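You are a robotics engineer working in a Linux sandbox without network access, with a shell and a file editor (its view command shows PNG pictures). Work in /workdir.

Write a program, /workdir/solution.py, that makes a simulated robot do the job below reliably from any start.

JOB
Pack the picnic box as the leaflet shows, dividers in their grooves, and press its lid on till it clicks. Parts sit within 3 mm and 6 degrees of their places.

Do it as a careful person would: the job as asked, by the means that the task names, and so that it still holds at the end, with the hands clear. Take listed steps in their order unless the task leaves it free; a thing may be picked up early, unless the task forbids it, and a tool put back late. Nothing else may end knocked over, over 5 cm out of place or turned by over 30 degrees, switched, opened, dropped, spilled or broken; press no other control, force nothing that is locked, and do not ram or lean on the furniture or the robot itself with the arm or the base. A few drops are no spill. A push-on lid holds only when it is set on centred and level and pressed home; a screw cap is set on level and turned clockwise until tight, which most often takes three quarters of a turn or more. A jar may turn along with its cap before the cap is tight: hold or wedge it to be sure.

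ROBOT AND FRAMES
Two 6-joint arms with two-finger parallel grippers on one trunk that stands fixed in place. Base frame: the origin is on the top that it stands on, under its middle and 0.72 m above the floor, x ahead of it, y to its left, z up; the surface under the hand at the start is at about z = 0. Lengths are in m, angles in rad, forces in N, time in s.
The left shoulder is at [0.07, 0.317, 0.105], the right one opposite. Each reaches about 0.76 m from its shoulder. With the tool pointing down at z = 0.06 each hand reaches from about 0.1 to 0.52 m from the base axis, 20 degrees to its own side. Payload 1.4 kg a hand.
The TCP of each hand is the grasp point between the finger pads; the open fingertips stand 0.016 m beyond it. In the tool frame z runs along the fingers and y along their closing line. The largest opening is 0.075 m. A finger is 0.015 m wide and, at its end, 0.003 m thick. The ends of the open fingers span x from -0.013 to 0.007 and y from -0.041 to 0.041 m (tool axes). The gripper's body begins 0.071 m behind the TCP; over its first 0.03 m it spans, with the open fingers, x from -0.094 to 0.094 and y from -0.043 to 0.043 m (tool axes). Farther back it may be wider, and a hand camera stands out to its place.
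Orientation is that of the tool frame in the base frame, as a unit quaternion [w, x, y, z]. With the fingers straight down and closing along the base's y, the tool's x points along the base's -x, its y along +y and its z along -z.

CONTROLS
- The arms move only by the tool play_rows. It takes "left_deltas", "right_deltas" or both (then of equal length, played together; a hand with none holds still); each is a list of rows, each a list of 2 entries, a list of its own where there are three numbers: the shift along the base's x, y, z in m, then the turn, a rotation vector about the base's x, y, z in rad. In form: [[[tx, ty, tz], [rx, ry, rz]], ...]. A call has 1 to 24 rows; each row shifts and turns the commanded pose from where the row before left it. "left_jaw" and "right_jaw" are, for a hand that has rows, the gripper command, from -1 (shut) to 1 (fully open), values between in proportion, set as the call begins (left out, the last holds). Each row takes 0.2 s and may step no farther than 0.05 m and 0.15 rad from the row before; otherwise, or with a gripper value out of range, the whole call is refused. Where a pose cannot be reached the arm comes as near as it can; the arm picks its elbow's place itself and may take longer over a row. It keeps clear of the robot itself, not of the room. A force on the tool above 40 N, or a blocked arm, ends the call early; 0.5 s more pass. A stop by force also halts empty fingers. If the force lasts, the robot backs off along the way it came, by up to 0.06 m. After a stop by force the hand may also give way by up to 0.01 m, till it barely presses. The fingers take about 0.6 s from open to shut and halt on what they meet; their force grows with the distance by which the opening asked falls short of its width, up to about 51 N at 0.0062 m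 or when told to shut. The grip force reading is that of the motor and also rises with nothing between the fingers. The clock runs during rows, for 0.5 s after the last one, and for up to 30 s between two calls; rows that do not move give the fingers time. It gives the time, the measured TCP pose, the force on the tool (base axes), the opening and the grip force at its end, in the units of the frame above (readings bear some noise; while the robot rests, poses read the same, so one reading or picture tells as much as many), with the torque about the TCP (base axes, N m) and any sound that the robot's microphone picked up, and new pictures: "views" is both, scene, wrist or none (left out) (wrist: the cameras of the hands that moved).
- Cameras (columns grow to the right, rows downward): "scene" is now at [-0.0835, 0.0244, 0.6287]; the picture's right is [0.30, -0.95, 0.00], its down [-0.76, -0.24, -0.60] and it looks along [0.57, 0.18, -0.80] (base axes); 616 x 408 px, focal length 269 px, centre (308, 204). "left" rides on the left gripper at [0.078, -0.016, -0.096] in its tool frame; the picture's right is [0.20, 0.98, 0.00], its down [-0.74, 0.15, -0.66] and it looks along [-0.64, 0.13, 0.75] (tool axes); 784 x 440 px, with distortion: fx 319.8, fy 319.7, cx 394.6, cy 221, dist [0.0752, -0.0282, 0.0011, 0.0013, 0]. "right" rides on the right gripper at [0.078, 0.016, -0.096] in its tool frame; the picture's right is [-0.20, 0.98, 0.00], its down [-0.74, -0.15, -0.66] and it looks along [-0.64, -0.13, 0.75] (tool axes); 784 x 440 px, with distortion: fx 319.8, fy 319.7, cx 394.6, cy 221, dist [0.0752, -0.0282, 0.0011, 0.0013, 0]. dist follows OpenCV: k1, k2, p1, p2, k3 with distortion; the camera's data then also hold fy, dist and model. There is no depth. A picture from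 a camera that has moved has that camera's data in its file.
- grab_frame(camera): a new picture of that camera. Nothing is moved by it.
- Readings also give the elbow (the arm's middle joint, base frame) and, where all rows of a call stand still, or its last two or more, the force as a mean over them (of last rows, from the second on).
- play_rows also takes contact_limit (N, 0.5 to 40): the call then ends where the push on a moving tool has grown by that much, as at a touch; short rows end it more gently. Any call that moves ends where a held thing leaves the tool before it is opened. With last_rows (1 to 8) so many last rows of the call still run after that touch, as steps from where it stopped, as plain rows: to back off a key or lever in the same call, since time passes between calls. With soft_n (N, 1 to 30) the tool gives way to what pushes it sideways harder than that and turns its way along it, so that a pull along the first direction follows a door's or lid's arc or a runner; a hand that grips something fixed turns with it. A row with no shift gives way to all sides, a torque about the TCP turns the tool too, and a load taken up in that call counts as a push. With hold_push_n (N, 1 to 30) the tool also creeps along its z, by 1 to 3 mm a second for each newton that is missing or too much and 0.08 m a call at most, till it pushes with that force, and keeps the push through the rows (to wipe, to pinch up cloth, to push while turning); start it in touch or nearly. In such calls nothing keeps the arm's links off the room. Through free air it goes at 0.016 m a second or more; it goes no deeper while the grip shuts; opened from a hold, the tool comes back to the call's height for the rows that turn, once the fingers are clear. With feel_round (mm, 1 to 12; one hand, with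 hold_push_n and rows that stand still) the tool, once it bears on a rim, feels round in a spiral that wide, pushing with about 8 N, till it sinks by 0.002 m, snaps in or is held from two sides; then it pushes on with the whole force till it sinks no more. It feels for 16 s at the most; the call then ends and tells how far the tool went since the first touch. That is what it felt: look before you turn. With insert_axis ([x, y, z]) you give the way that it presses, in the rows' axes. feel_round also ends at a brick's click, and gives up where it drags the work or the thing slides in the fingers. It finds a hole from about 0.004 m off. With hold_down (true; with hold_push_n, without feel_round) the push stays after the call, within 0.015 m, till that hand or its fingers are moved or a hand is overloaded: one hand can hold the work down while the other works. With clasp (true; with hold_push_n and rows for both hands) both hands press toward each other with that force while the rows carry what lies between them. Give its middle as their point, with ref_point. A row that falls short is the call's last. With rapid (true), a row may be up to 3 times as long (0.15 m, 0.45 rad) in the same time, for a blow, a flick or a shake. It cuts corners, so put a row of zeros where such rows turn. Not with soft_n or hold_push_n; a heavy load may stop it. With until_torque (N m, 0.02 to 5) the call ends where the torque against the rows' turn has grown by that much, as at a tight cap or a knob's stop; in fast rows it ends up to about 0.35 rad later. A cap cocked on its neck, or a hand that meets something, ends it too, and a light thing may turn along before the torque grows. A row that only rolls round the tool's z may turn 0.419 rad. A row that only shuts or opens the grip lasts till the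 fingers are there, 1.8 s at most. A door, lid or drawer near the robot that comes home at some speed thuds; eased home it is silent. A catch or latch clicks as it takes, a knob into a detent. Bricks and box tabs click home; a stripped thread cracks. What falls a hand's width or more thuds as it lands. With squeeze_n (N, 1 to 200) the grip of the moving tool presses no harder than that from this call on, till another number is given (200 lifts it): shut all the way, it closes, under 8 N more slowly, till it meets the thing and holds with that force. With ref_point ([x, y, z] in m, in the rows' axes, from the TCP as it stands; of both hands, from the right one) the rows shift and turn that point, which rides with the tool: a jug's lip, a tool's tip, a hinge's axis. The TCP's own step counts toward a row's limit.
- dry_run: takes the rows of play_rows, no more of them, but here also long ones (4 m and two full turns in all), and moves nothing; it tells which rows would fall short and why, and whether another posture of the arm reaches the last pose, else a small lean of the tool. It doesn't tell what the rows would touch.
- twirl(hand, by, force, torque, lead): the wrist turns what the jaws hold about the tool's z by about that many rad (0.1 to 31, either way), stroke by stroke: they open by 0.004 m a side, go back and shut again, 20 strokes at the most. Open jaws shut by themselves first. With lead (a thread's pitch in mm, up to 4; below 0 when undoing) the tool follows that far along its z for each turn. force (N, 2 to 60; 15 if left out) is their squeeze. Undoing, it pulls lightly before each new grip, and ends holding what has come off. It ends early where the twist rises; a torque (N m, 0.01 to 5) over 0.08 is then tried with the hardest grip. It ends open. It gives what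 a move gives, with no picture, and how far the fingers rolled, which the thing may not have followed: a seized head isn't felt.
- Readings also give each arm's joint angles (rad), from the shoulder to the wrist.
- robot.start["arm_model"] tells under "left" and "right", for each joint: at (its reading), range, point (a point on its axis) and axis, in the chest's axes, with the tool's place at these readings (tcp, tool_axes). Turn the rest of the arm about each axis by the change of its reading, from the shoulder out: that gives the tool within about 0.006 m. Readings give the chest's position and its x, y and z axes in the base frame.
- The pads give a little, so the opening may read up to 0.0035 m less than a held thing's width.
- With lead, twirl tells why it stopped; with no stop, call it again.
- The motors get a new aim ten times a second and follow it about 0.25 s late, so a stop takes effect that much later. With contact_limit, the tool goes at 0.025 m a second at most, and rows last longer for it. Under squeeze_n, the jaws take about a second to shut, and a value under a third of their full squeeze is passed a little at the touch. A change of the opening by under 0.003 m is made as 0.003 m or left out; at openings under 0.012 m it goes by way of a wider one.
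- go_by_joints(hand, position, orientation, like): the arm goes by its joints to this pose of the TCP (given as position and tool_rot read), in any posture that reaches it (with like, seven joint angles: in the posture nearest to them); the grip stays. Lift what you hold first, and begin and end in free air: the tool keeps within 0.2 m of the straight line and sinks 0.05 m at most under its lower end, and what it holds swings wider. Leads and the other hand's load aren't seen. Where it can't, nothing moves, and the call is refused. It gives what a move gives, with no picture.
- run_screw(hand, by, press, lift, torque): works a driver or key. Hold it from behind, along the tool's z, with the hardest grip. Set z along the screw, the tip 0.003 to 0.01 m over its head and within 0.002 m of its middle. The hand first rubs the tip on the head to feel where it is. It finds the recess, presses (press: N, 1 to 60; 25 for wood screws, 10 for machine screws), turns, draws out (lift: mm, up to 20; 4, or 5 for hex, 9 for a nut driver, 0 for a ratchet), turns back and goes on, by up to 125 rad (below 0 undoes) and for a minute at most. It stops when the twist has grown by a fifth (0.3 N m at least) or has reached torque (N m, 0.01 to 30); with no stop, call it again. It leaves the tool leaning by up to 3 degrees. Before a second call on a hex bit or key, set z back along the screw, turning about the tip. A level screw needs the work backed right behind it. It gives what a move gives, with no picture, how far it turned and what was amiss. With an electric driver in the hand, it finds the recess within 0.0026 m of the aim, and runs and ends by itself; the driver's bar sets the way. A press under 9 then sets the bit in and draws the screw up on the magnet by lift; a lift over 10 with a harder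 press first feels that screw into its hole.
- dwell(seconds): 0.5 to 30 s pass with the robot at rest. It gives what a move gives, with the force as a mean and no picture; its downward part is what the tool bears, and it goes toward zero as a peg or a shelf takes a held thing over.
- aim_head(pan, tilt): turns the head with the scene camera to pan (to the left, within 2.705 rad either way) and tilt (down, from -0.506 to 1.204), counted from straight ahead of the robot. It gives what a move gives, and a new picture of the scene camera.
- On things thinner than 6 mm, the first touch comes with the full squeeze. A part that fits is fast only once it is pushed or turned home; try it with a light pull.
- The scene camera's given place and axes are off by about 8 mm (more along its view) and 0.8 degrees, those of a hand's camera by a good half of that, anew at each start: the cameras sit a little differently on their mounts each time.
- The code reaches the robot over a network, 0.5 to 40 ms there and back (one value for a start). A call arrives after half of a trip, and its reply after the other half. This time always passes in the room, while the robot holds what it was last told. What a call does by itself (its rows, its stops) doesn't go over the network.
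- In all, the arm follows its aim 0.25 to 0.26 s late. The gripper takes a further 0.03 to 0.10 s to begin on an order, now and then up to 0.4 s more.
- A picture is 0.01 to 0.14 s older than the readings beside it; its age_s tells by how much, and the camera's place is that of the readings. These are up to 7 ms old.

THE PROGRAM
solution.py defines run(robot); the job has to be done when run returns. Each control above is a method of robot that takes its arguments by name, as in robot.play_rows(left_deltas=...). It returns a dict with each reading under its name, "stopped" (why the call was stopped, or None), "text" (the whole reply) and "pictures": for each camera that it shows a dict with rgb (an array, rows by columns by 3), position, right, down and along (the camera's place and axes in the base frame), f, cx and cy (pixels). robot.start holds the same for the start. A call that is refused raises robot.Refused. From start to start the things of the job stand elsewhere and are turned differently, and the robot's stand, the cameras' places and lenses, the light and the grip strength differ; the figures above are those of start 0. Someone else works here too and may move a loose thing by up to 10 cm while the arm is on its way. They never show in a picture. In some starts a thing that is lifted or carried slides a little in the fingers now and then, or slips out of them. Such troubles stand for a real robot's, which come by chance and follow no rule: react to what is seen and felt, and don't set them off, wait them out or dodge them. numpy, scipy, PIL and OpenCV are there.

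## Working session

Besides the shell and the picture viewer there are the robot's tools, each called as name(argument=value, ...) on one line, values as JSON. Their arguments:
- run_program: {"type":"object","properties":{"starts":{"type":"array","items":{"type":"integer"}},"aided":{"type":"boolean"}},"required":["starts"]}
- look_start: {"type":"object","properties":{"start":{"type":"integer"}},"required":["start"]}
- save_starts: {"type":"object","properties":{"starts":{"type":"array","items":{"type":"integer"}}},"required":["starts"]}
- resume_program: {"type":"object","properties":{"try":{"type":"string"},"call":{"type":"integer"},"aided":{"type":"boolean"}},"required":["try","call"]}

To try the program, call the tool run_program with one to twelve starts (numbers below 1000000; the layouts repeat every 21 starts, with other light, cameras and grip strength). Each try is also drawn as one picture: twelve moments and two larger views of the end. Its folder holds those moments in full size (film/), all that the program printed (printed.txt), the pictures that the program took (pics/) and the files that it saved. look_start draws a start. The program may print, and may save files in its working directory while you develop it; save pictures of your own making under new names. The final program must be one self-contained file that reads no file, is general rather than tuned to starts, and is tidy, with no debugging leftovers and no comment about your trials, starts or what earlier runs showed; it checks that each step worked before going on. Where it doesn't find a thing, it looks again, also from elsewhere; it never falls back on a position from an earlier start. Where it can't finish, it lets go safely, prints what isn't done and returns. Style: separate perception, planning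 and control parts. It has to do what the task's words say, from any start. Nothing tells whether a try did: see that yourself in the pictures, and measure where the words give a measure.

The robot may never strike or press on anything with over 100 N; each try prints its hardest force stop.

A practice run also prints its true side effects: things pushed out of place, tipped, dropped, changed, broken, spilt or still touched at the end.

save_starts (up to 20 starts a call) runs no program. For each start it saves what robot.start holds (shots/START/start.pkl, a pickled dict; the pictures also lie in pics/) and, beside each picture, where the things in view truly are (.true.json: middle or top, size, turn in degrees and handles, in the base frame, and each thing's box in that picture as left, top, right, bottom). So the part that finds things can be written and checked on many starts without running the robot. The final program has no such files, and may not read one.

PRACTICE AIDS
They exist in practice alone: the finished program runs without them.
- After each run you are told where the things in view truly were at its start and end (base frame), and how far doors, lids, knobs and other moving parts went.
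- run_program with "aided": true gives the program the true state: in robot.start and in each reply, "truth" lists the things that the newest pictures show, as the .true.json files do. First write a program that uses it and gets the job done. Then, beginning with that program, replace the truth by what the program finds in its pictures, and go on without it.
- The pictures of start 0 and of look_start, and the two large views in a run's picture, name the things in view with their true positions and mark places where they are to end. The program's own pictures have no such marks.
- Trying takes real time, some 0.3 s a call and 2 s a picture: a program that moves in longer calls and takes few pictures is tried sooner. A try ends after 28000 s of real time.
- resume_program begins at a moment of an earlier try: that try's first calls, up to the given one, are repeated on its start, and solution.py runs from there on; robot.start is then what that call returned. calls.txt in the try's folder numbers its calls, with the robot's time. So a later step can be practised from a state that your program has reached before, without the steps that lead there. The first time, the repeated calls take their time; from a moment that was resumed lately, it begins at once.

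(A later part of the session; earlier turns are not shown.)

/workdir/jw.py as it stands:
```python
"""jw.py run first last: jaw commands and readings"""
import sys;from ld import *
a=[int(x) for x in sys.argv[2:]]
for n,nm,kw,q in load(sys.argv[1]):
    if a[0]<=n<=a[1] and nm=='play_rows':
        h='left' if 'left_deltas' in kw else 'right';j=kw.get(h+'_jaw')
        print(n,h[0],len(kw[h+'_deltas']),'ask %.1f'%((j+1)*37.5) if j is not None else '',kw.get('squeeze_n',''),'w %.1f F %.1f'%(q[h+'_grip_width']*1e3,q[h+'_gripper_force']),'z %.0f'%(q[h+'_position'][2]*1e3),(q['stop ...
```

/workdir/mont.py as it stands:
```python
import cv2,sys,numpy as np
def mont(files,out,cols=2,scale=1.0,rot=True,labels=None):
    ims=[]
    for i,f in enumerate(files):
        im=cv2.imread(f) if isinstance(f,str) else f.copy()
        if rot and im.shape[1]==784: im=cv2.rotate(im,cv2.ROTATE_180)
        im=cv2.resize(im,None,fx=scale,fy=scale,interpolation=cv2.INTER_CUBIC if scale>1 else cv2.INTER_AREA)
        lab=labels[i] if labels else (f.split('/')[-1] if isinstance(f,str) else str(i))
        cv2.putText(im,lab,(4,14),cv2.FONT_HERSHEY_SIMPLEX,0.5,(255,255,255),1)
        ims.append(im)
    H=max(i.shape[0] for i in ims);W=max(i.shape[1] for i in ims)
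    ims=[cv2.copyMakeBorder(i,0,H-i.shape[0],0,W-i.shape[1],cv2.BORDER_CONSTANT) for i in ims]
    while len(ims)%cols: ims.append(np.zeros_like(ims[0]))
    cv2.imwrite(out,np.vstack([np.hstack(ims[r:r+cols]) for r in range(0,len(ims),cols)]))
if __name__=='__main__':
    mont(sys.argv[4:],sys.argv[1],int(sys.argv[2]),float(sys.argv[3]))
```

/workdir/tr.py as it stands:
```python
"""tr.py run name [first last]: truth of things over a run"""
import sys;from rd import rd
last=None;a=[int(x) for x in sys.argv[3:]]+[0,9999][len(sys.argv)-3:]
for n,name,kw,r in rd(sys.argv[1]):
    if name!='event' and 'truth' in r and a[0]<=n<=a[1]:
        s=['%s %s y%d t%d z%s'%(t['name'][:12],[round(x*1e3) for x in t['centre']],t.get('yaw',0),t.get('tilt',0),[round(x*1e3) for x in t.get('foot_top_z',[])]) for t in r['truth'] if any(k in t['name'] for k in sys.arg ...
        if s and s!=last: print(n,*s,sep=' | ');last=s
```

```bash
cd /workdir; awk '$1>=372 && $1<=416' runs/022_start5/dev.txt | cut -c1-210; python3 tr.py 22.5 "rice cake,fluted" 372 416 | cut -c1-260
```

```text
 372  491.2  1246   look right 0.4s mat 1.00/154 | box 0.99/143 | long divider 1.00/94 | short divider 0.95/100 | red cup 0.69/83 | lid 0.98/47
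 372  491.2  1246 DONE red cup 0.49 [-1.3 -0.6  0.1  0.3  1.  -0. ]
 372  491.2  1246 ===  red cup
 372  491.2  1246 PACKED red cup 0.49
 372  491.2  1246 ===  pink cake
 372  491.2  1247 pick pink cake right [ 1.4 10. ] [ 224.3 -241.9   21.2] tilt 14 True
 375  502.2  1263    travel [-0.9  1.3  0.4  2.7  3.3 -9.8]
 376  502.2  1265   look right 0.2s mat 0.99/90 | box 0.89/38 | pink cake 1.00/44 | green cake 0.81/31 | omelette 1.00/57
 378  505.1  1269    slide [-0.1 -0.6  0.1 -1.3 -2.7  4.7] [1.6 0.1 0.1]
 379  505.1  1272   look right 0.7s mat 0.99/89 | WIDE | box 0.89/46 | pink cake 1.00/50 | green cake 0.86/35 | omelette 1.00/65
 379  505.1  1272    miss [ 0.2  0.1  0.1  4.6 -0.3 -4.9]
 380  507.8  1275    slide [ 0.6  0.2 -1.2 -0.   1.8  3.7] [ 0.2 -0.5 -0.3]
 381  507.8  1278   look right 0.3s mat 1.00/89 | box 0.93/45 | pink cake 0.95/57 | green cake 0.83/41 | omelette 1.00/74
 381  507.8  1278    miss [-0.8  0.3  1.5  4.  -3.2  2.4]
 382  509.2  1280  dent -0.6 30.700000000000003 0.2
 383  510.6  1283  dent 3.2 26.700000000000003 0.0
 385  512.1  1286  holds 26.700000000000003 29.8 [0.0, 0.0, 0.0]
 386  513.0  1289 STOP stopped in row 2 (right hand): the held thing left the tool; the commanded pose is now the measured one [('stopped in row 2 (right hand)', 'the held thing left the tool; the commanded pos
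 386  513.0  1289  dent 6.3 22.3 2.2
 386  513.0  1289  holds 22.3 29.8 [2.2]
 387  515.0  1292    slide [-0.4  0.9 -0.6 -1.5  0.9  1.7] [-0.2 -0.3 -0.6]
 388  515.0  1293 bring room 1.6171688285541892
 390  524.3  1311    travel [ 2.5 -1.4 -0.8 -3.9 -3.1  3.3]
 391  524.3  1313   look right 0.6s mat 0.90/184 | box 0.88/139 | long divider 0.95/87 | short divider 0.67/64 | pink cake 0.69/42 | lid 0.79/343
 392  526.9  1318    slide [-0.2  1.3  0.3  1.4 -2.  -0.1] [-2.  -2.2 -0.8]
 393  526.9  1321   look right 0.4s mat 0.99/149 | box 1.00/159 | long divider 1.00/92 | short divider 0.63/68 | pink cake 0.76/42 | lid 0.79/335
 393  526.9  1321    miss [ -0.1  -1.6   0.7   7.1  -6.6 -22.8]
 394  528.9  1324    slide [ 1.  -0.3 -0.4  1.4  2.1  1. ] [-0.8 -0.5 -0.6]
 395  528.9  1327   look right 0.4s mat 1.00/157 | box 1.00/161 | long divider 0.98/95 | short divider 0.70/70 | pink cake 0.76/41 | lid 0.82/340
 395  528.9  1327    miss [ -1.4   0.7   0.8   4.5  -7.4 -12.2]
 396  530.9  1331    slide [-0.1 -0.6 -0.7 -2.2  0.7 -1.8] [ 1.1  0.  -0.4]
 397  530.9  1333   look right 0.4s mat 1.00/161 | box 0.99/158 | long divider 0.98/92 | short divider 0.57/67 | pink cake 0.77/43 | lid 0.79/338
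 397  530.9  1333    miss [ 0.2  0.2  0.8  2.4 -5.9 -9.7]
 398  533.5  1338    slide [ 0.7 -0.4  0.2 -1.5 -2.6 -0.5] [-1.  -0.9 -0.6]
 399  533.5  1340   look right 0.4s mat 0.99/93 | box 0.99/174 | long divider 0.95/101 | short divider 0.56/73 | pink cake 0.81/43 | lid 0.90/252
 399  533.5  1340    miss [ -0.   -0.9  -1.4   4.2  10.5 -10.2]
 400  535.4  1345    slide [ 1.1 -0.4  0.9 -1.7 -7.4 -0.2] [-0.7  0.9  1.1]
 401  535.4  1349   look right 1.2s mat 1.00/85 | box 0.87/174 | long divider 0.94/104 | short divider 0.07/73 | pink cake 0.74/42 | lid 0.87/233
 401  535.4  1349    miss [-1.  -0.4 -1.   2.4  9.3 -6.2]
 403  539.3  1358    slide [-0.2 -1.3 -1.9  0.5  6.1 -4.2] [-0.4 -0.2 -1.5]
 404  539.3  1360   look right 0.6s mat 0.99/170 | box 0.91/164 | long divider 0.99/96 | short divider 0.61/71 | WIDE | pink cake 0.78/51 | lid 0.80/297
 404  539.3  1360 DONE pink cake 4.28 [-2.7 -3.5 12.1  6.6 -6.9 -0.3]
 404  539.3  1360 ===  pink cake
 404  539.3  1362 pick pink cake right [ 1.3 10. ] [341.5 -46.2  41.3] tilt 6 True
 407  550.9  1390    travel [ 0.8  1.7  0.  -0.2  1.4 -5.8]
 408  550.9  1392   look right 0.5s mat 1.00/173 | box 0.92/158 | long divider 0.99/89 | short divider 0.51/39 | WIDE | pink cake 0.76/46
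 410  553.9  1400    slide [-1.  -2.8 -0.6 -2.2  2.7 -3.3] [ 0.  -0.3 -1.9]
 411  553.9  1402   look right 0.3s mat 1.00/175 | box 0.89/170 | long divider 0.98/102 | short divider 0.59/41 | WIDE | pink cake 0.83/46
 411  553.9  1402    miss [  5.9  -6.1   8.4 101.2 -42.8 -31.9]
 412  555.9  1406    slide [-1.  -2.2 -0.1 -1.2  0.5 -2.6] [1.6 1.3 0.4]
 413  555.9  1409   look right 0.9s mat 1.00/167 | WIDE | box 0.95/176 | long divider 0.93/123 | short divider 0.64/42 | pink cake 0.08/50 | pink cake found  0.65/31
 413  555.9  1409    miss [  -3.1   30.8  -33.8 -261.6  -12.9 1939. ]
 414  561.5  1417 STOP None [('right hand out of reach, approached as far as the arm can', 'row 20 (row 20: joint 4 at its end (1 is at the shoulder); short by 0.003 m and 0.052 rad)')]
 414  561.5  1417 SETBACK the arm does not reach there
 414  561.5  1417 ===  pink cake
 415  562.4  1418    slide [-1.  -1.8  0.2 -3.1  3.8  2.7] [-2.  -1.4 -0.7]
372 | fluted cup [335, -40, 21] y174 t0 z[10, 33] | rice cake [214, -232, 22] y-10 t0 z[6, 37] | fluted cup [334, -90, 21] y-74 t0 z[10, 33] | rice cake [219, -304, 22] y-40 t0 z[6, 37]
383 | fluted cup [335, -40, 21] y174 t0 z[10, 33] | rice cake [216, -232, 22] y-13 t0 z[6, 37] | fluted cup [334, -90, 21] y-74 t0 z[10, 33] | rice cake [219, -304, 22] y-40 t0 z[6, 37]
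384 | fluted cup [335, -40, 21] y174 t0 z[10, 33] | rice cake [216, -232, 22] y-14 t0 z[6, 37] | fluted cup [334, -90, 21] y-74 t0 z[10, 33] | rice cake [219, -304, 22] y-40 t0 z[6, 37]
386 | fluted cup [335, -40, 21] y174 t0 z[10, 33] | rice cake [215, -232, 22] y-14 t0 z[6, 37] | fluted cup [334, -90, 21] y-74 t0 z[10, 33] | rice cake [219, -304, 22] y-40 t0 z[6, 37]
387 | fluted cup [335, -40, 21] y174 t0 z[10, 33] | rice cake [215, -231, 84] y-14 t0 z[68, 99] | fluted cup [334, -90, 21] y-74 t0 z[10, 33] | rice cake [219, -304, 22] y-40 t0 z[6, 37]
389 | fluted cup [335, -40, 21] y174 t0 z[10, 33] | rice cake [274, -194, 91] y134 t15 z[72, 110] | fluted cup [334, -90, 21] y-74 t0 z[10, 33] | rice cake [219, -304, 22] y-40 t0 z[6, 37]
390 | fluted cup [335, -40, 21] y174 t0 z[10, 33] | rice cake [334, -40, 85] y-128 t0 z[69, 100] | fluted cup [334, -90, 21] y-74 t0 z[10, 33] | rice cake [219, -304, 22] y-40 t0 z[6, 37]
392 | fluted cup [335, -40, 21] y174 t0 z[10, 33] | rice cake [335, -39, 63] y-128 t2 z[47, 79] | fluted cup [334, -90, 21] y-74 t0 z[10, 33] | rice cake [219, -304, 22] y-40 t0 z[6, 37]
394 | fluted cup [335, -40, 21] y174 t0 z[10, 33] | rice cake [336, -41, 63] y-129 t2 z[47, 79] | fluted cup [334, -90, 21] y-74 t0 z[10, 33] | rice cake [219, -304, 22] y-40 t0 z[6, 37]
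396 | fluted cup [335, -40, 21] y174 t0 z[10, 33] | rice cake [335, -40, 63] y-130 t3 z[47, 79] | fluted cup [334, -90, 21] y-74 t0 z[10, 33] | rice cake [219, -304, 22] y-40 t0 z[6, 37]
398 | fluted cup [335, -40, 21] y174 t0 z[10, 33] | rice cake [335, -40, 30] y-131 t1 z[14, 46] | fluted cup [334, -90, 21] y-74 t0 z[10, 33] | rice cake [219, -304, 22] y-40 t0 z[6, 37]
400 | fluted cup [336, -40, 21] y174 t0 z[10, 33] | rice cake [336, -41, 29] y-132 t0 z[14, 45] | fluted cup [334, -90, 21] y-74 t0 z[10, 33] | rice cake [219, -304, 22] y-40 t0 z[6, 37]
402 | fluted cup [335, -42, 22] y178 t1 z[10, 34] | rice cake [334, -44, 30] y-128 t1 z[14, 46] | fluted cup [334, -90, 21] y-74 t0 z[10, 33] | rice cake [219, -304, 22] y-40 t0 z[6, 37]
403 | fluted cup [335, -44, 56] y178 t3 z[43, 69] | rice cake [335, -46, 64] y-128 t3 z[48, 80] | fluted cup [334, -90, 21] y-74 t0 z[10, 33] | rice cake [219, -304, 22] y-40 t0 z[6, 37]
405 | fluted cup [335, -44, 56] y178 t3 z[43, 69] | rice cake [335, -46, 64] y-128 t3 z[48, 81] | fluted cup [334, -90, 21] y-74 t0 z[10, 33] | rice cake [219, -304, 22] y-40 t0 z[6, 37]
406 | fluted cup [297, -65, 58] y58 t21 z[35, 80] | rice cake [293, -64, 65] y110 t21 z[45, 85] | fluted cup [334, -90, 21] y-74 t0 z[10, 33] | rice cake [219, -304, 22] y-40 t0 z[6, 37]
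407 | fluted cup [331, -39, 58] y-26 t12 z[40, 75] | rice cake [332, -36, 66] y28 t12 z[47, 85] | fluted cup [334, -90, 21] y-74 t0 z[10, 33] | rice cake [219, -304, 22] y-40 t0 z[6, 37]
409 | fluted cup [331, -39, 58] y-26 t12 z[40, 75] | rice cake [332, -37, 66] y28 t12 z[47, 85] | fluted cup [334, -90, 21] y-74 t0 z[10, 33] | rice cake [219, -304, 22] y-40 t0 z[6, 37]
410 | fluted cup [337, -49, 65] y-25 t12 z[48, 81] | rice cake [337, -46, 73] y29 t12 z[54, 93] | fluted cup [334, -90, 21] y-74 t0 z[10, 33] | rice cake [219, -304, 22] y-40 t0 z[6, 37]
412 | fluted cup [338, -46, 30] y3 t80 z[-3, 64] | rice cake [336, -29, 27] y19 t107 z[2, 51] | fluted cup [334, -90, 21] y-74 t0 z[10, 33] | rice cake [219, -304, 22] y-40 t0 z[6, 37]
414 | fluted cup [338, -46, 30] y3 t80 z[-3, 64] | rice cake [336, -29, 26] y19 t106 z[2, 51] | fluted cup [334, -90, 21] y-74 t0 z[10, 33] | rice cake [219, -304, 22] y-40 t0 z[6, 37]
```

```bash
cd /workdir; python3 jw.py 22.5 398 408 | cut -c1-200; python3 rv.py 22.5 3 260 200 399:392:290 401:392:290 404:392:290 381:392:290 2>&1 | tail -3
```

```text
398 r 8   w 22.6 F 2.7 z 46  533.5
400 r 5   w 22.6 F 3.2 z 46  535.4
402 r 2 ask 33.0  w 32.2 F 0.1 z 46  537.8
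403 r 5   w 32.2 F 0.0 z 80  539.3
406 r 24 ask 41.8  w 33.3 F 0.1 z 84  547.0
407 r 17 ask 41.8  w 33.6 F 0.0 z 84  550.9
```

View /workdir/v/a.png

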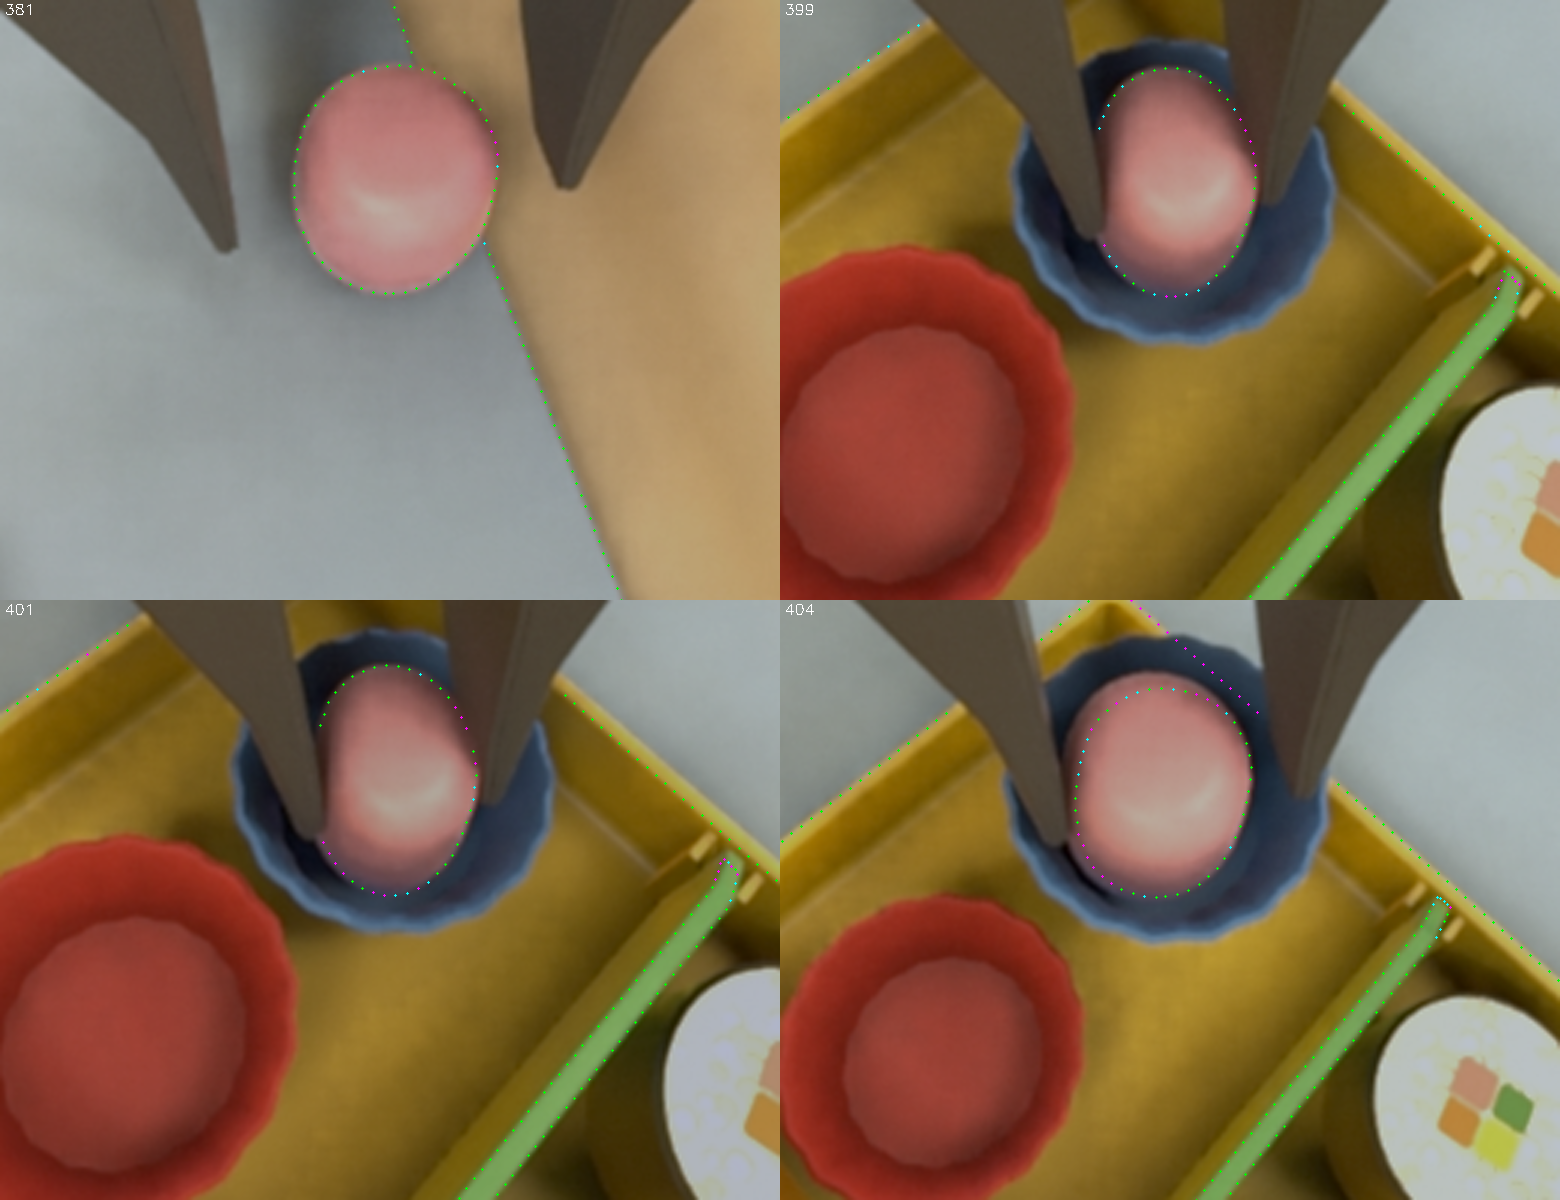

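```bash
cd /workdir; awk '$1>=335 && $1<=364' runs/022_start14/dev.txt | grep -v slide | cut -c1-200; python3 tr.py 22.14 "rice cake,fluted" 335 447 | cut -c1-260 | awk 'NR%3==0' | head -20
```

```text
 335  428.2  1133   look left 0.9s mat 1.00/197 | box 0.82/180 | long divider 0.94/78 | short divider 0.57/47 | pink cake 0.94/52
 335  428.2  1133 DONE pink cake 0.49 [ 1.3 -0.6  0.2 -0.4  0.2  0. ]
 335  428.2  1133 ===  pink cake
 335  428.2  1133 PACKED pink cake 0.49
 335  428.2  1133 ===  green cake
 335  428.2  1134 pick green cake left [ 1.3 10. ] [ 98.5 142.4  21.8] tilt 1 True
 337  433.1  1140    travel [-1.1  1.  -0.9  2.   3.4  4.7]
 338  433.1  1142   look left 0.2s mat 0.98/126 | green cake 0.88/50 | omelette 1.00/71 | bottle 1.00/55
 341  436.1  1148   look left 0.2s mat 0.97/117 | green cake 0.86/57 | omelette 1.00/79 | bottle 0.97/35
 341  436.1  1148    miss [ 0.9 -0.3  0.6 -8.3 -0.3  0.5]
 343  438.3  1155   look left 0.2s mat 0.89/118 | green cake 0.94/63 | omelette 0.93/67 | bottle 1.00/17
 343  438.3  1155    miss [-0.1 -1.4  0.  -2.6 -1.9 -5.4]
 344  439.6  1156  dent -0.6 30.599999999999998 0.0
 345  441.4  1160  dent 3.2 26.1 0.3
 347  442.9  1164  holds 26.1 29.8 [0.3, 0.1, 0.1]
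 348  444.5  1168  dent 6.3 23.7 0.1
 350  445.9  1171  holds 23.7 29.8 [0.1, 0.1, 0.0]
 351  447.1  1174 STOP stopped in row 2 (left hand): the held thing left the tool; the commanded pose is now the measured one [('stopped in row 2 (left hand)', 'the held thing left the tool; the comma
 351  447.1  1174  dent 9.4 19.8 3.1
 351  447.1  1174  holds 19.8 29.8 [3.1]
 353  449.0  1178 bring room 1.54824150986195
 354  451.9  1184    travel [ 1.7 -0.7  1.1  4.5 -3.4  0.8]
 355  451.9  1187   look left 0.6s mat 1.00/204 | box 0.95/162 | long divider 0.96/122 | short divider 0.82/33 | green cake 0.66/44
 357  454.4  1194   look left 0.5s mat 1.00/198 | box 0.94/173 | long divider 0.96/126 | short divider 0.78/37 | green cake 0.66/44
 357  454.4  1194    miss [-0.1  0.4  0.4  8.9  3.7  3.5]
 359  457.1  1201   look left 0.5s mat 1.00/183 | box 0.92/186 | long divider 0.86/144 | short divider 0.88/42 | green cake 0.63/35
 359  457.1  1201    miss [ 0.1 -0.7 -0.1 -0.  -2.2  1.8]
 362  460.1  1210   look left 0.5s mat 1.00/192 | box 0.92/175 | long divider 0.97/133 | short divider 0.84/61 | green cake 0.41/46
 362  460.1  1210 SETBACK the green cake is not where it was
 362  460.1  1210 ===  green cake
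 364  463.5  1215    travel [-0.  -0.8  0.1 -3.4 -3.9  9.8]
345 | rice cake [418, 301, 30] y-163 t0 z[14, 45] | rice cake [104, 151, 22] y-163 t0 z[6, 37]
354 | rice cake [418, 301, 30] y-163 t0 z[14, 45] | rice cake [382, 266, 82] y-160 t5 z[65, 99]
358 | fluted cup [418, 301, 21] y103 t0 z[10, 33] | rice cake [418, 301, 29] y-163 t0 z[14, 45] | fluted cup [384, 265, 21] y-143 t0 z[10, 33] | rice cake [383, 266, 29] y-159 t0 z[14, 45]
380 | fluted cup [418, 301, 21] y103 t0 z[10, 33] | rice cake [418, 301, 29] y-163 t0 z[14, 45] | fluted cup [385, 265, 21] y-143 t0 z[10, 33] | rice cake [384, 266, 30] y-159 t0 z[14, 45]
385 | fluted cup [418, 301, 21] y103 t0 z[10, 33] | rice cake [418, 301, 30] y-163 t0 z[14, 45] | fluted cup [385, 265, 21] y-143 t0 z[10, 33] | rice cake [384, 265, 86] y-156 t3 z[69, 102]
390 | fluted cup [418, 301, 21] y103 t0 z[10, 33] | rice cake [418, 301, 30] y-163 t0 z[14, 45] | fluted cup [385, 265, 21] y-143 t0 z[10, 33] | rice cake [384, 264, 66] y-11 t8 z[48, 84]
396 | fluted cup [418, 301, 21] y103 t0 z[10, 33] | rice cake [418, 301, 29] y-163 t0 z[14, 45] | fluted cup [385, 265, 21] y-143 t0 z[10, 33] | rice cake [383, 267, 30] y-10 t0 z[14, 45]
421 | fluted cup [418, 301, 21] y103 t0 z[10, 33] | rice cake [418, 301, 30] y-163 t0 z[14, 45] | fluted cup [385, 265, 21] y-144 t0 z[10, 33] | rice cake [384, 266, 85] y-11 t0 z[69, 100]
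427 | fluted cup [418, 301, 21] y103 t0 z[10, 33] | rice cake [418, 301, 30] y-163 t0 z[14, 45] | fluted cup [385, 265, 21] y-144 t0 z[10, 33] | rice cake [385, 264, 67] y-67 t11 z[47, 86]
433 | fluted cup [418, 301, 21] y103 t0 z[10, 33] | rice cake [418, 301, 29] y-163 t0 z[14, 45] | fluted cup [385, 265, 21] y-144 t0 z[10, 33] | rice cake [385, 265, 30] y-67 t6 z[13, 48]
```

```bash
cd /workdir; awk '$1>=472 && $1<=505' runs/022_start14/dev.txt | grep -v slide | cut -c1-200; python3 tr.py 22.14 "omelette" 490 500 | cut -c1-260 | tail -3
```

```text
 472  598.4  1537   look left 0.3s mat 1.00/167 | box 1.00/151 | long divider 0.97/108 | short divider 0.95/91 | omelette 0.82/38
 472  598.4  1537 DONE omelette 0.24 [-0.7 -0.1 -0.  -0.4 -0.1 -0.5]
 472  598.4  1537 ===  omelette
 472  598.4  1537 PACKED omelette 0.24
 472  598.4  1537 ===  omelette
 472  598.4  1537 pick omelette left [0.5 5. ] [159.  -10.3  19.1] tilt 10 True
 474  601.4  1542    travel [-0.6  0.6 -0.4  3.7  4.2  3.2]
 475  601.4  1544   look left 0.1s mat 0.99/122 | omelette 1.00/63
 478  603.6  1549   look left 0.1s mat 1.00/128 | omelette 1.00/71
 478  603.6  1549    miss [ 0.2 -0.1  0.9 -2.9 -0.8 -2.8]
 480  605.8  1554   look left 0.1s mat 1.00/132 | omelette 0.99/83 | bottle 1.00/34
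 480  605.8  1554    miss [ 0.9 -0.5  0.2 -8.4 -1.9  2.5]
 481  607.1  1556  dent -0.6 42.9 0.1
 482  608.0  1558  dent 3.2 37.199999999999996 2.5
 482  608.0  1558  holds 37.199999999999996 42.2 [2.5]
 484  610.2  1565 bring room 4.390739721964352
 485  615.0  1575    travel [ 0.5 -1.2  0.3 -4.7 -5.   6.1]
 486  615.0  1577   look left 0.5s mat 0.99/192 | box 0.91/191 | long divider 0.98/108 | short divider 0.78/37 | omelette 0.75/67
 488  617.5  1584   look left 0.5s mat 0.99/188 | box 0.95/225 | long divider 1.00/98 | short divider 0.88/24 | WIDE | omelette 0.94/65 | lid 1.00/44
 488  617.5  1584    miss [ -2.3  -2.1   1.6  44.2 -41.7  -3.3]
 490  619.6  1590   look left 0.4s mat 1.00/202 | box 0.93/221 | long divider 0.97/98 | short divider 0.82/28 | omelette 0.98/65
 490  619.6  1590    miss [  0.5  -0.2  -0.    0.5  -3.5 -10.8]
 492  622.2  1598   look left 1.0s mat 1.00/144 | box 0.81/264 | long divider 0.97/77 | short divider 0.89/35 | omelette 0.83/65 | lid 0.97/40
 492  622.2  1598    miss [ 1.1  0.6  0.9  0.1 -4.5  1.5]
 494  624.8  1606   look left 1.1s mat 0.99/146 | box 0.86/254 | long divider 0.99/79 | short divider 0.92/36 | omelette 0.80/65 | lid 0.98/42
 494  624.8  1606    miss [ 0.6  0.1  0.5 -2.4 -3.6 -3. ]
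 497  628.6  1614   look left 0.5s mat 1.00/196 | box 0.92/224 | long divider 0.99/84 | short divider 0.79/63 | omelette 0.36/67
 497  628.6  1614 SETBACK the omelette is not where it was
 497  628.6  1614 ===  omelette
 499  632.8  1619    travel [-0.6 -0.9 -0.7 -7.5  9.  -3.6]
 500  632.8  1621   look left 0.5s mat 1.00/133 | box 0.97/177 | long divider 0.89/91 | short divider 0.89/73 | lid 0.82/172
 501  634.4  1624   look scene 0.1s 
 503  635.9  1626    travel [ 0.1 -0.   0.6 -7.  -6.6  8. ]
 504  635.9  1629   look left 0.5s mat 0.96/205 | box 0.95/145 | long divider 0.87/63 | short divider 0.98/42
 505  638.2  1631    travel [ 0.2 -0.5  0.6 -1.4  6.3  1.1]
491 | omelette sli [333, 216, 25] y-135 t0 z[10, 40] | omelette sli [351, 233, 25] y45 t0 z[10, 39]
493 | omelette sli [334, 216, 25] y-134 t0 z[11, 40] | omelette sli [351, 233, 25] y45 t0 z[10, 39]
495 | omelette sli [334, 216, 25] y-134 t0 z[10, 39] | omelette sli [351, 233, 25] y45 t0 z[10, 39]
```

```bash
cd /workdir; python3 rv.py 22.14 2.6 300 220 355:392:290 362:392:290 486:392:290 494:392:290 497:392:290 500:392:250 2>&1 | tail -3
```

```text
(no output)
```

View /workdir/v/a.png

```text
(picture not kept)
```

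```bash
cd /workdir; cat src/c_image.py; sed -n 323,380p src/d_scene.py
```

```text
# ======================================================================================
# Perception: pictures and outlines
# ======================================================================================

class Picture:
    """A white-balanced picture with its lens."""

    def __init__(self, data, gain):
        self.raw = data["rgb"]
        self.rgb = self.raw.astype("f4") * gain.astype("f4")
        self.focal = np.array([data["f"], data.get("fy", data["f"])])
        self.centre = np.array([data["cx"], data["cy"]])
        self.dist = np.array(data.get("dist", np.zeros(5)), float)
        self.size = np.array(self.raw.shape[1::-1])
        smooth = cv2.GaussianBlur(self.rgb, (3, 3), 0.6) / 255
        hue, saturation, value = cv2.split(cv2.cvtColor(smooth, cv2.COLOR_RGB2HSV))
        hue[hue > 300] -= 360
        saturation[hue > 140] *= -1
        self.hsv = hue, saturation, value
        self.field = 1.15 * (self.rays(np.array([(0, 0), self.size]))[:, :2] ** 2).sum(1).max()
        self._paints = {}

    def paint(self, name):
        """How well each pixel matches the paint, from 0 to 1."""
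        if name not in self._paints:
            match = np.ones(self.raw.shape[:2], "f4")
            for channel, bounds in zip(self.hsv, PAINTS[name]):
                if bounds:
                    a, b, c, d = bounds
                    match *= np.minimum((channel - a) / (b - a), (d - channel) / (d - c)).clip(0, 1)
            self._paints[name] = match
        return self._paints[name]

    def pixels(self, points):
        """Pixels of points given in the camera's frame."""
        xy = points[..., :2] / points[..., 2:].clip(1e-4)
        x, y = xy[..., 0], xy[..., 1]
        k1, k2, p1, p2, k3 = self.dist
        r2 = np.minimum(x * x + y * y, self.field)
        tangential = np.stack([2 * p1 * x * y + p2 * (r2 + 2 * x * x), p1 * (r2 + 2 * y * y) + 2 * p2 * x * y], -1)
        radial = 1 + r2 * (k1 + r2 * (k2 + r2 * k3))
        return (xy * radial[..., None] + tangential * (r2 < self.field)[..., None]) * self.focal + self.centre

    def rays(self, pixels):
        flat = ((pixels - self.centre) / self.focal).reshape(-1, 1, 2).astype(float)
        xy = cv2.undistortPoints(flat, np.eye(3), self.dist).reshape(-1, 2)
        return np.c_[xy, np.ones(len(xy))]

    def shows(self, pixels, border=4):
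        return ((pixels > border) & (pixels < self.size - 1 - border)).all(-1)


def probe(image, pixels):
    pixels = pixels.astype("f4")
    return cv2.remap(image, pixels[..., 0], pixels[..., 1], cv2.INTER_LINEAR, borderMode=cv2.BORDER_REPLICATE)


def silhouette(picture, solid, pose, spacing, near=0.02):
    """Points on a piece's outline (camera frame) and their outward normals in the picture."""
    sight = solid.edges.mean(1) + pose[:3, 3] @ pose[:3, :3]
    gloss = solid.gloss * (norm(pose[:3, 3]) < 0.35)
    seen = (solid.sides @ sight[:, :, None])[..., 0] < -gloss * norm(sight)[:, None] * abs(solid.sides[..., 1])
    ends = carry(pose, solid.edges[seen[:, 0] != seen[:, 1]])
    flipped = seen[seen[:, 0] != seen[:, 1], 1]
    ends[flipped] = ends[flipped, ::-1]
    ends = ends[ends[..., 2].max(1) > near]
    if not len(ends):
        return np.zeros((0, 3)), np.zeros((0, 2))
    way = ends[:, ::-1] - ends
    ends = ends + way * ((near - ends[..., 2:]).clip(0) / way[..., 2:].clip(1e-9))
    flat = ends[..., :2] / ends[..., 2:]
    length = norm(flat[:, 1] - flat[:, 0]) * picture.focal[0]
    spacing = np.clip(length.sum() / 40, 1, spacing)
    order = np.argsort(np.arctan2(*(flat.mean(1) - flat.mean((0, 1))).T))
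    marks = np.r_[0, np.cumsum(np.maximum(length[order] / spacing, 4 * (gloss > 0)))]
    along = np.arange(0.5, marks[-1])
    i = np.searchsorted(marks, along, "right") - 1
    a, b = ends[order[i], 0], ends[order[i], 1]
    t = ((along - marks[i]) / (marks[i + 1] - marks[i]))[:, None]
    t = t / b[:, 2:] / ((1 - t) / a[:, 2:] + t / b[:, 2:])
    points = a + (b - a) * t
    pixels = picture.pixels(points)
    tangent = picture.pixels(points + (b - a) * 1e-3) - pixels
    normals = tangent[:, ::-1] * (-1, 1) / norm(tangent)[:, None].clip(1e-12)
    keep = picture.shows(pixels)
    return points[keep], normals[keep]


def contour(picture, solid, pose, spacing):
    """A piece's outline with its normals and shades; a wall seen from outside shows the lit inner edge of its rim."""
    def facing(points):
        local = carry(inverse(pose), points)
        excess = abs(local[:, :2]) - (solid.high[:2] - solid.high[:2].min())
        out = np.sign(local[:, :2]) * (excess / solid.high[:2].min()).clip(0) ** (1 if solid.layers[0, 3] > 0.01 else 9)
        return -((out / norm(out)[:, None]) @ pose[:3, :2].T * points).sum(1) / norm(points), local[:, 2]

    points, normals = silhouette(picture, solid, pose, spacing)
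    if not solid.wall or norm(pose[:3, 3]) > 0.35:
        return points, normals, np.full(len(points), SHADES.get(solid.paint, 0))
    sine, height = facing(points)
    keep = (height > 3 * MM) | (sine > 0.45)
    rim, inward = silhouette(picture, solid.mouth, pose, spacing)
    sharp = facing(rim)[0] > 0
    return (np.vstack([points[keep], rim[sharp]]), np.vstack([normals[keep], -inward[sharp]]),
            np.repeat([SHADES.get(solid.paint, 0), 1], [keep.sum(), sharp.sum()]))


def hidden(points, others, margin):
    """Which points (camera frame) lie behind one of the (solid, pose) pairs."""
    covered = np.zeros(len(points), bool)
    if not others or not len(points):
        return covered
    poses = np.array([pose for _, pose in others])
    centres = carry(poses, np.array([solid.centre for solid, _ in others])[:, None])
    share = ((centres * points).sum(-1) / (points * points).sum(1)).clip(0, 1)
    near = norm(points * share[..., None] - centres) < np.array([[solid.radius + margin] for solid, _ in others])
    for i in np.flatnonzero(near.any(1)):
        back = inverse(poses[i])
        covered[near[i]] |= others[i][0].blocks(back[:3, 3], carry(back, points[near[i]]), margin)
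    return covered


class Outline:
    """The visible outline of a thing in a picture, as points fixed to the thing."""

    def __init__(self, picture, solids, pose, others, spacing=4.0):
        self.picture = picture
        found = []
        for solid in (s for s in solids if s.paint in PAINTS):
            points, normals, shades = contour(picture, solid, pose, spacing)
            beside = points + np.c_[normals, np.zeros(len(points))] * points[:, 2:] * 2 / picture.focal[0]
            mates = [(s, pose) for s in solids if s is not solid and s.paint != "clear"]
            alike = [(s, p) for s, p in mates if s.paint in (solid.paint, "plain")]
            alike += [(s, p) for s, p in others if solid.paint == "dark" and s.paint in ("grey", "plain")]
            keep = ~hidden(points, mates, -0.3 * MM) & ~hidden(beside * 3, alike, 0.0)
            keep &= ~hidden(points * (1 - 4 * MM / norm(points))[:, None], others, 0.8 * MM)
            if solid.capped:
                keep &= carry(inverse(pose), points)[:, 2] < solid.high[2] - 1.5 * MM
            found.append((points[keep], normals[keep], shades[keep, None], np.full(keep.sum(), solid.paint)))
        points, self.normals, self.shades, self.paints = (np.concatenate(c) for c in zip(*found))
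        self.points = carry(inverse(pose), points)
        self.pixels = picture.pixels(points)

    def __len__(self):
        return len(self.points)

    def paint_at(self, pixels):
        """The match of each point's own paint at pixels shaped (points, any, 2)."""
        match = np.zeros(pixels.shape[:2], "f4")
        for name in set(self.paints):
            rows = self.paints == name
            match[rows] = probe(self.picture.paint(name), pixels[rows])
        return match

    def contrast(self, offsets, gap):
        """How well the outline parts its paint from the rest when moved by each offset."""
        pixels, across = self.pixels[:, None] + offsets, self.normals[:, None] * gap
        return (self.paint_at(pixels - across) - self.paint_at(pixels + across)).mean(0)

    def slopes(self, pose):
        """How far each point moves outward, in pixels, per twist of the thing."""
        moves = np.concatenate([np.broadcast_to(np.eye(3)[:, None], (3, len(self), 3)),
                                np.cross(np.eye(3)[:, None], self.points)])
        moved = self.picture.pixels(carry(pose, self.points + 1e-5 * moves))
        return ((moved - self.picture.pixels(carry(pose, self.points))) * self.normals).sum(-1).T / 1e-5

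    def edges(self, reach):
        """The likeliest edge within reach pixels of each point: its pixel and its strength."""
        limit = np.ceil(reach.max()) + 2
        steps = np.arange(-limit, limit + 0.1, 0.5)
        lines = self.pixels[:, None] + self.normals[:, None] * steps[:, None]
        sideways = self.normals[:, None, ::-1] * (1, -1)
        colour = sum(probe(self.picture.rgb, lines + sideways * k) for k in (-1, 0, 1)) / 3
        match = self.paint_at(lines)
        change = colour[:, 2:] - colour[:, :-2]
        jump = norm(change)
        middle, steps = jump[:, 3:-3], steps[4:-4]
        peak = (middle >= jump[:, 2:-4]) & (middle > jump[:, 4:-2]) & self.picture.shows(lines[:, 4:-4], 2)
        light = np.log(colour.sum(-1) + 30)
        shade = (self.shades * (light[:, 2:-6] - light[:, 6:-2]) - 0.03).clip(0, 0.35)
        paint = np.maximum(match[:, :-8], match[:, 2:-6]) * (1 - np.where(self.shades, 1, 0.75) * match[:, 8:])
        unpainted = 0.18 * (reach[:, None] < 5)
        strength = peak * np.maximum(np.maximum(paint, shade), unpainted) * (middle / 14).clip(0, 1)
        best = (strength * (1 - 0.7 * (steps / reach[:, None]) ** 2).clip(0)).argmax(1)
        rows, window = np.arange(len(self)), np.arange(-3, 4)
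        near = change[rows[:, None], best[:, None] + 3 + window]
        weight = (near * near[:, 3:4]).sum(-1)
        weight = (weight - 0.4 * weight[:, 3:4]).clip(0) + 1e-9
        offset = steps[best] + 0.5 * (weight * window).sum(1) / weight.sum(1)
        return self.pixels + self.normals * offset[:, None], strength[rows, best] * (abs(steps[best]) < reach)


@dataclass
class Match:
    """A thing's pose in the camera's frame, and what the edges alone say of its twist."""
    pose: np.ndarray
    information: np.ndarray
    pull: np.ndarray
    support: float      # share of the outline that lies on an edge
    contrast: float     # share of it that parts the thing's paint from the rest
    count: int


def slide_onto(picture, solids, pose, others, reach):
    """Move a pose across the picture to where its outline fits best; gives (pose, contrast)."""
    outline = Outline(picture, solids, pose, others, spacing=8.0)
    if len(outline) < 8:
        return pose, 0.0
    offset = np.zeros(2)
    for pitch in (max(reach / 8, 1.0), max(reach / 24, 0.5)):
        span = np.arange(-reach, reach + 0.01, pitch)
        offsets = np.stack(np.meshgrid(span, span), -1).reshape(-1, 2)
        scores = outline.contrast(offset + offsets, max(1.2, 0.7 * pitch))
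        best = np.argmax(scores * (1 - 0.1 * (norm(offsets) / reach) ** 2))
        offset, reach = offset + offsets[best], pitch
    middle = carry(pose, outline.points).mean(0)
    ray = picture.rays(picture.pixels(middle) + offset)[0]
    return shift(*(ray * norm(middle) / norm(ray) - middle)) @ pose, scores[best]


def fit(picture, solids, expected, covariance, others, start=None, rounds=6):
    """Fit an outline to the edges in a picture, given a Gaussian belief about its pose."""
    pose = expected if start is None else start
    prior = np.zeros((7, 7))
    prior[:6, :6], prior[6, 6] = np.linalg.inv(covariance + 1e-12 * np.eye(6)), 1 / 0.25 ** 2
    widest, swell, match = 60.0 if start is None else 10.0, 0.0, None
    for _ in range(rounds):
        outline = Outline(picture, solids, pose, others)
        if len(outline) < 8:
            return None
        slopes = outline.slopes(pose)
        reach = (3 * np.sqrt(((slopes @ covariance) * slopes).sum(1)) + 1.5).clip(2.5, widest)
        edges, strength = outline.edges(reach)
        slopes = np.c_[slopes, np.ones(len(outline))]
        for scale in np.geomspace(reach.mean() / 2, max(reach.mean() / 8, 0.35), 5):
            miss = ((edges - picture.pixels(carry(pose, outline.points))) * outline.normals).sum(1) - swell
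            weight = strength / (1 + (miss / scale) ** 2 / 2) ** 2 / (0.3 + scale) ** 2
            information, pull = slopes.T @ (slopes * weight[:, None]), slopes.T @ (weight * miss)
            away = np.r_[twist_of(inverse(expected) @ pose), swell]
            step = np.linalg.solve(information + prior, pull - prior @ away)
            pose, swell = pose @ twisted(step[:6]), swell + step[6]
        pull += information @ away
        share = information[:6, 6] / (information[6, 6] + prior[6, 6])
        match = Match(pose, information[:6, :6] - np.outer(share, information[6, :6]), pull[:6] - share * pull[6],
                      np.mean((abs(miss) < 1.0) & (strength > 0.1)), outline.contrast(np.zeros((1, 2)), 1.5)[0],
                      len(outline))
        match.dbg = outline, edges, strength, miss, swell  #DEV
        if reach.max() <= 2.5 and abs(slopes @ step).max() < 0.15:
            break
        widest = max(2.5, min(widest, reach.max()) / 2.2)
    return match



    def _limbs(self):
        view = inverse(self.camera.pose)
        return [(solid, view @ hand.linkage.links(hand.joints)[link]) for hand in self.hands.values() for link, solid in LIMBS]

    def _relation(self, node):
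        """A node's pose in the camera's frame, its twist per error, and that twist's covariance."""
        slopes = adjoint(inverse(node.pose)) @ (node.slopes() - self.camera.slopes())
        return inverse(self.camera.pose) @ node.pose, slopes, slopes @ self.belief.cov @ slopes.T

    def _on_level(self, pixels, height):
        """Where the sight lines through pixels meet a level plane."""
        eye = self.camera.pose
        rays = self.picture.rays(np.asarray(pixels, float)) @ eye[:3, :3].T
        return eye[:3, 3] + rays * ((height - eye[2, 3]) / rays[:, 2:].clip(max=-1e-3))

    def _blobs(self, mask, height, least):
        """The patches of a mask, each as a sample of its points on a level plane and its area there."""
        count, labels, stats, _ = cv2.connectedComponentsWithStats(mask.astype("u1"))
        for label in range(1, count):
            x, y, width, rows, size = stats[label]
            if size >= least:
                pixels = np.argwhere(labels[y:y + rows, x:x + width] == label)[::size // 1500 + 1, ::-1] + (x, y)
                points = self._on_level(pixels, height)
                depth = carry(inverse(self.camera.pose), points)[:, 2].mean()
                yield points, size * (depth / self.picture.focal[0]) ** 2

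    def _balance(self, name):
        """Set the camera's white balance from the bare mat; tells whether it changed."""
        grid = np.stack(np.meshgrid(np.arange(-0.38, 0.39, 0.01), np.arange(-0.13, 0.14, 0.01), [0.006]), -1)
        points = carry(inverse(self.camera.pose) @ self.mat.pose, grid.reshape(-1, 3))
        points = points[self.picture.shows(self.picture.pixels(points))]
        points = points[~hidden(points, self._others(self.mat), 8 * MM)]
        pixels = self.picture.pixels(points)[None]
        bare = probe(self.picture.paint("mat"), pixels)[0] > 0.2 if len(points) else np.zeros(0, bool)
        if bare.sum() < 120:
            return False
        gain = MAT_COLOUR / np.median(probe(self.picture.raw, pixels)[0][bare], axis=0)
        changed = abs(gain / self.gains[name] - 1).max() > 0.05
        self.gains[name] = (gain + self.gains[name]) / 2 if self.close and not changed else gain
        return changed

    # ---- following known things -------------------------------------------------------

    def _accept(self, match, slopes, pose, middle, radius):
        """Fuse a match, allowing for small faults of the shape and the lens."""
        blur = 0.12 * MM + 0.15 * norm((pose @ shift(*middle))[:3, 3]) / self.picture.focal[0]
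        change = adjoint(shift(*middle))
        floor = change @ np.diag(np.repeat([blur, blur / radius], 3) ** 2) @ change.T
        soften = np.linalg.inv(np.eye(6) + match.information @ floor)
        self.belief.update(slopes, soften @ match.information, soften @ match.pull)

    def _calibrate(self):
        """Learn from the fingers how a hand's camera sits on its mount."""
        hand = self.camera.parent
        if hand is None or hand.width < 20 * MM or np.trace(self.belief.cov[self.camera.slot, self.camera.slot]) < 1e-6:
            return
        pose, slopes, covariance = self._relation(hand)
```

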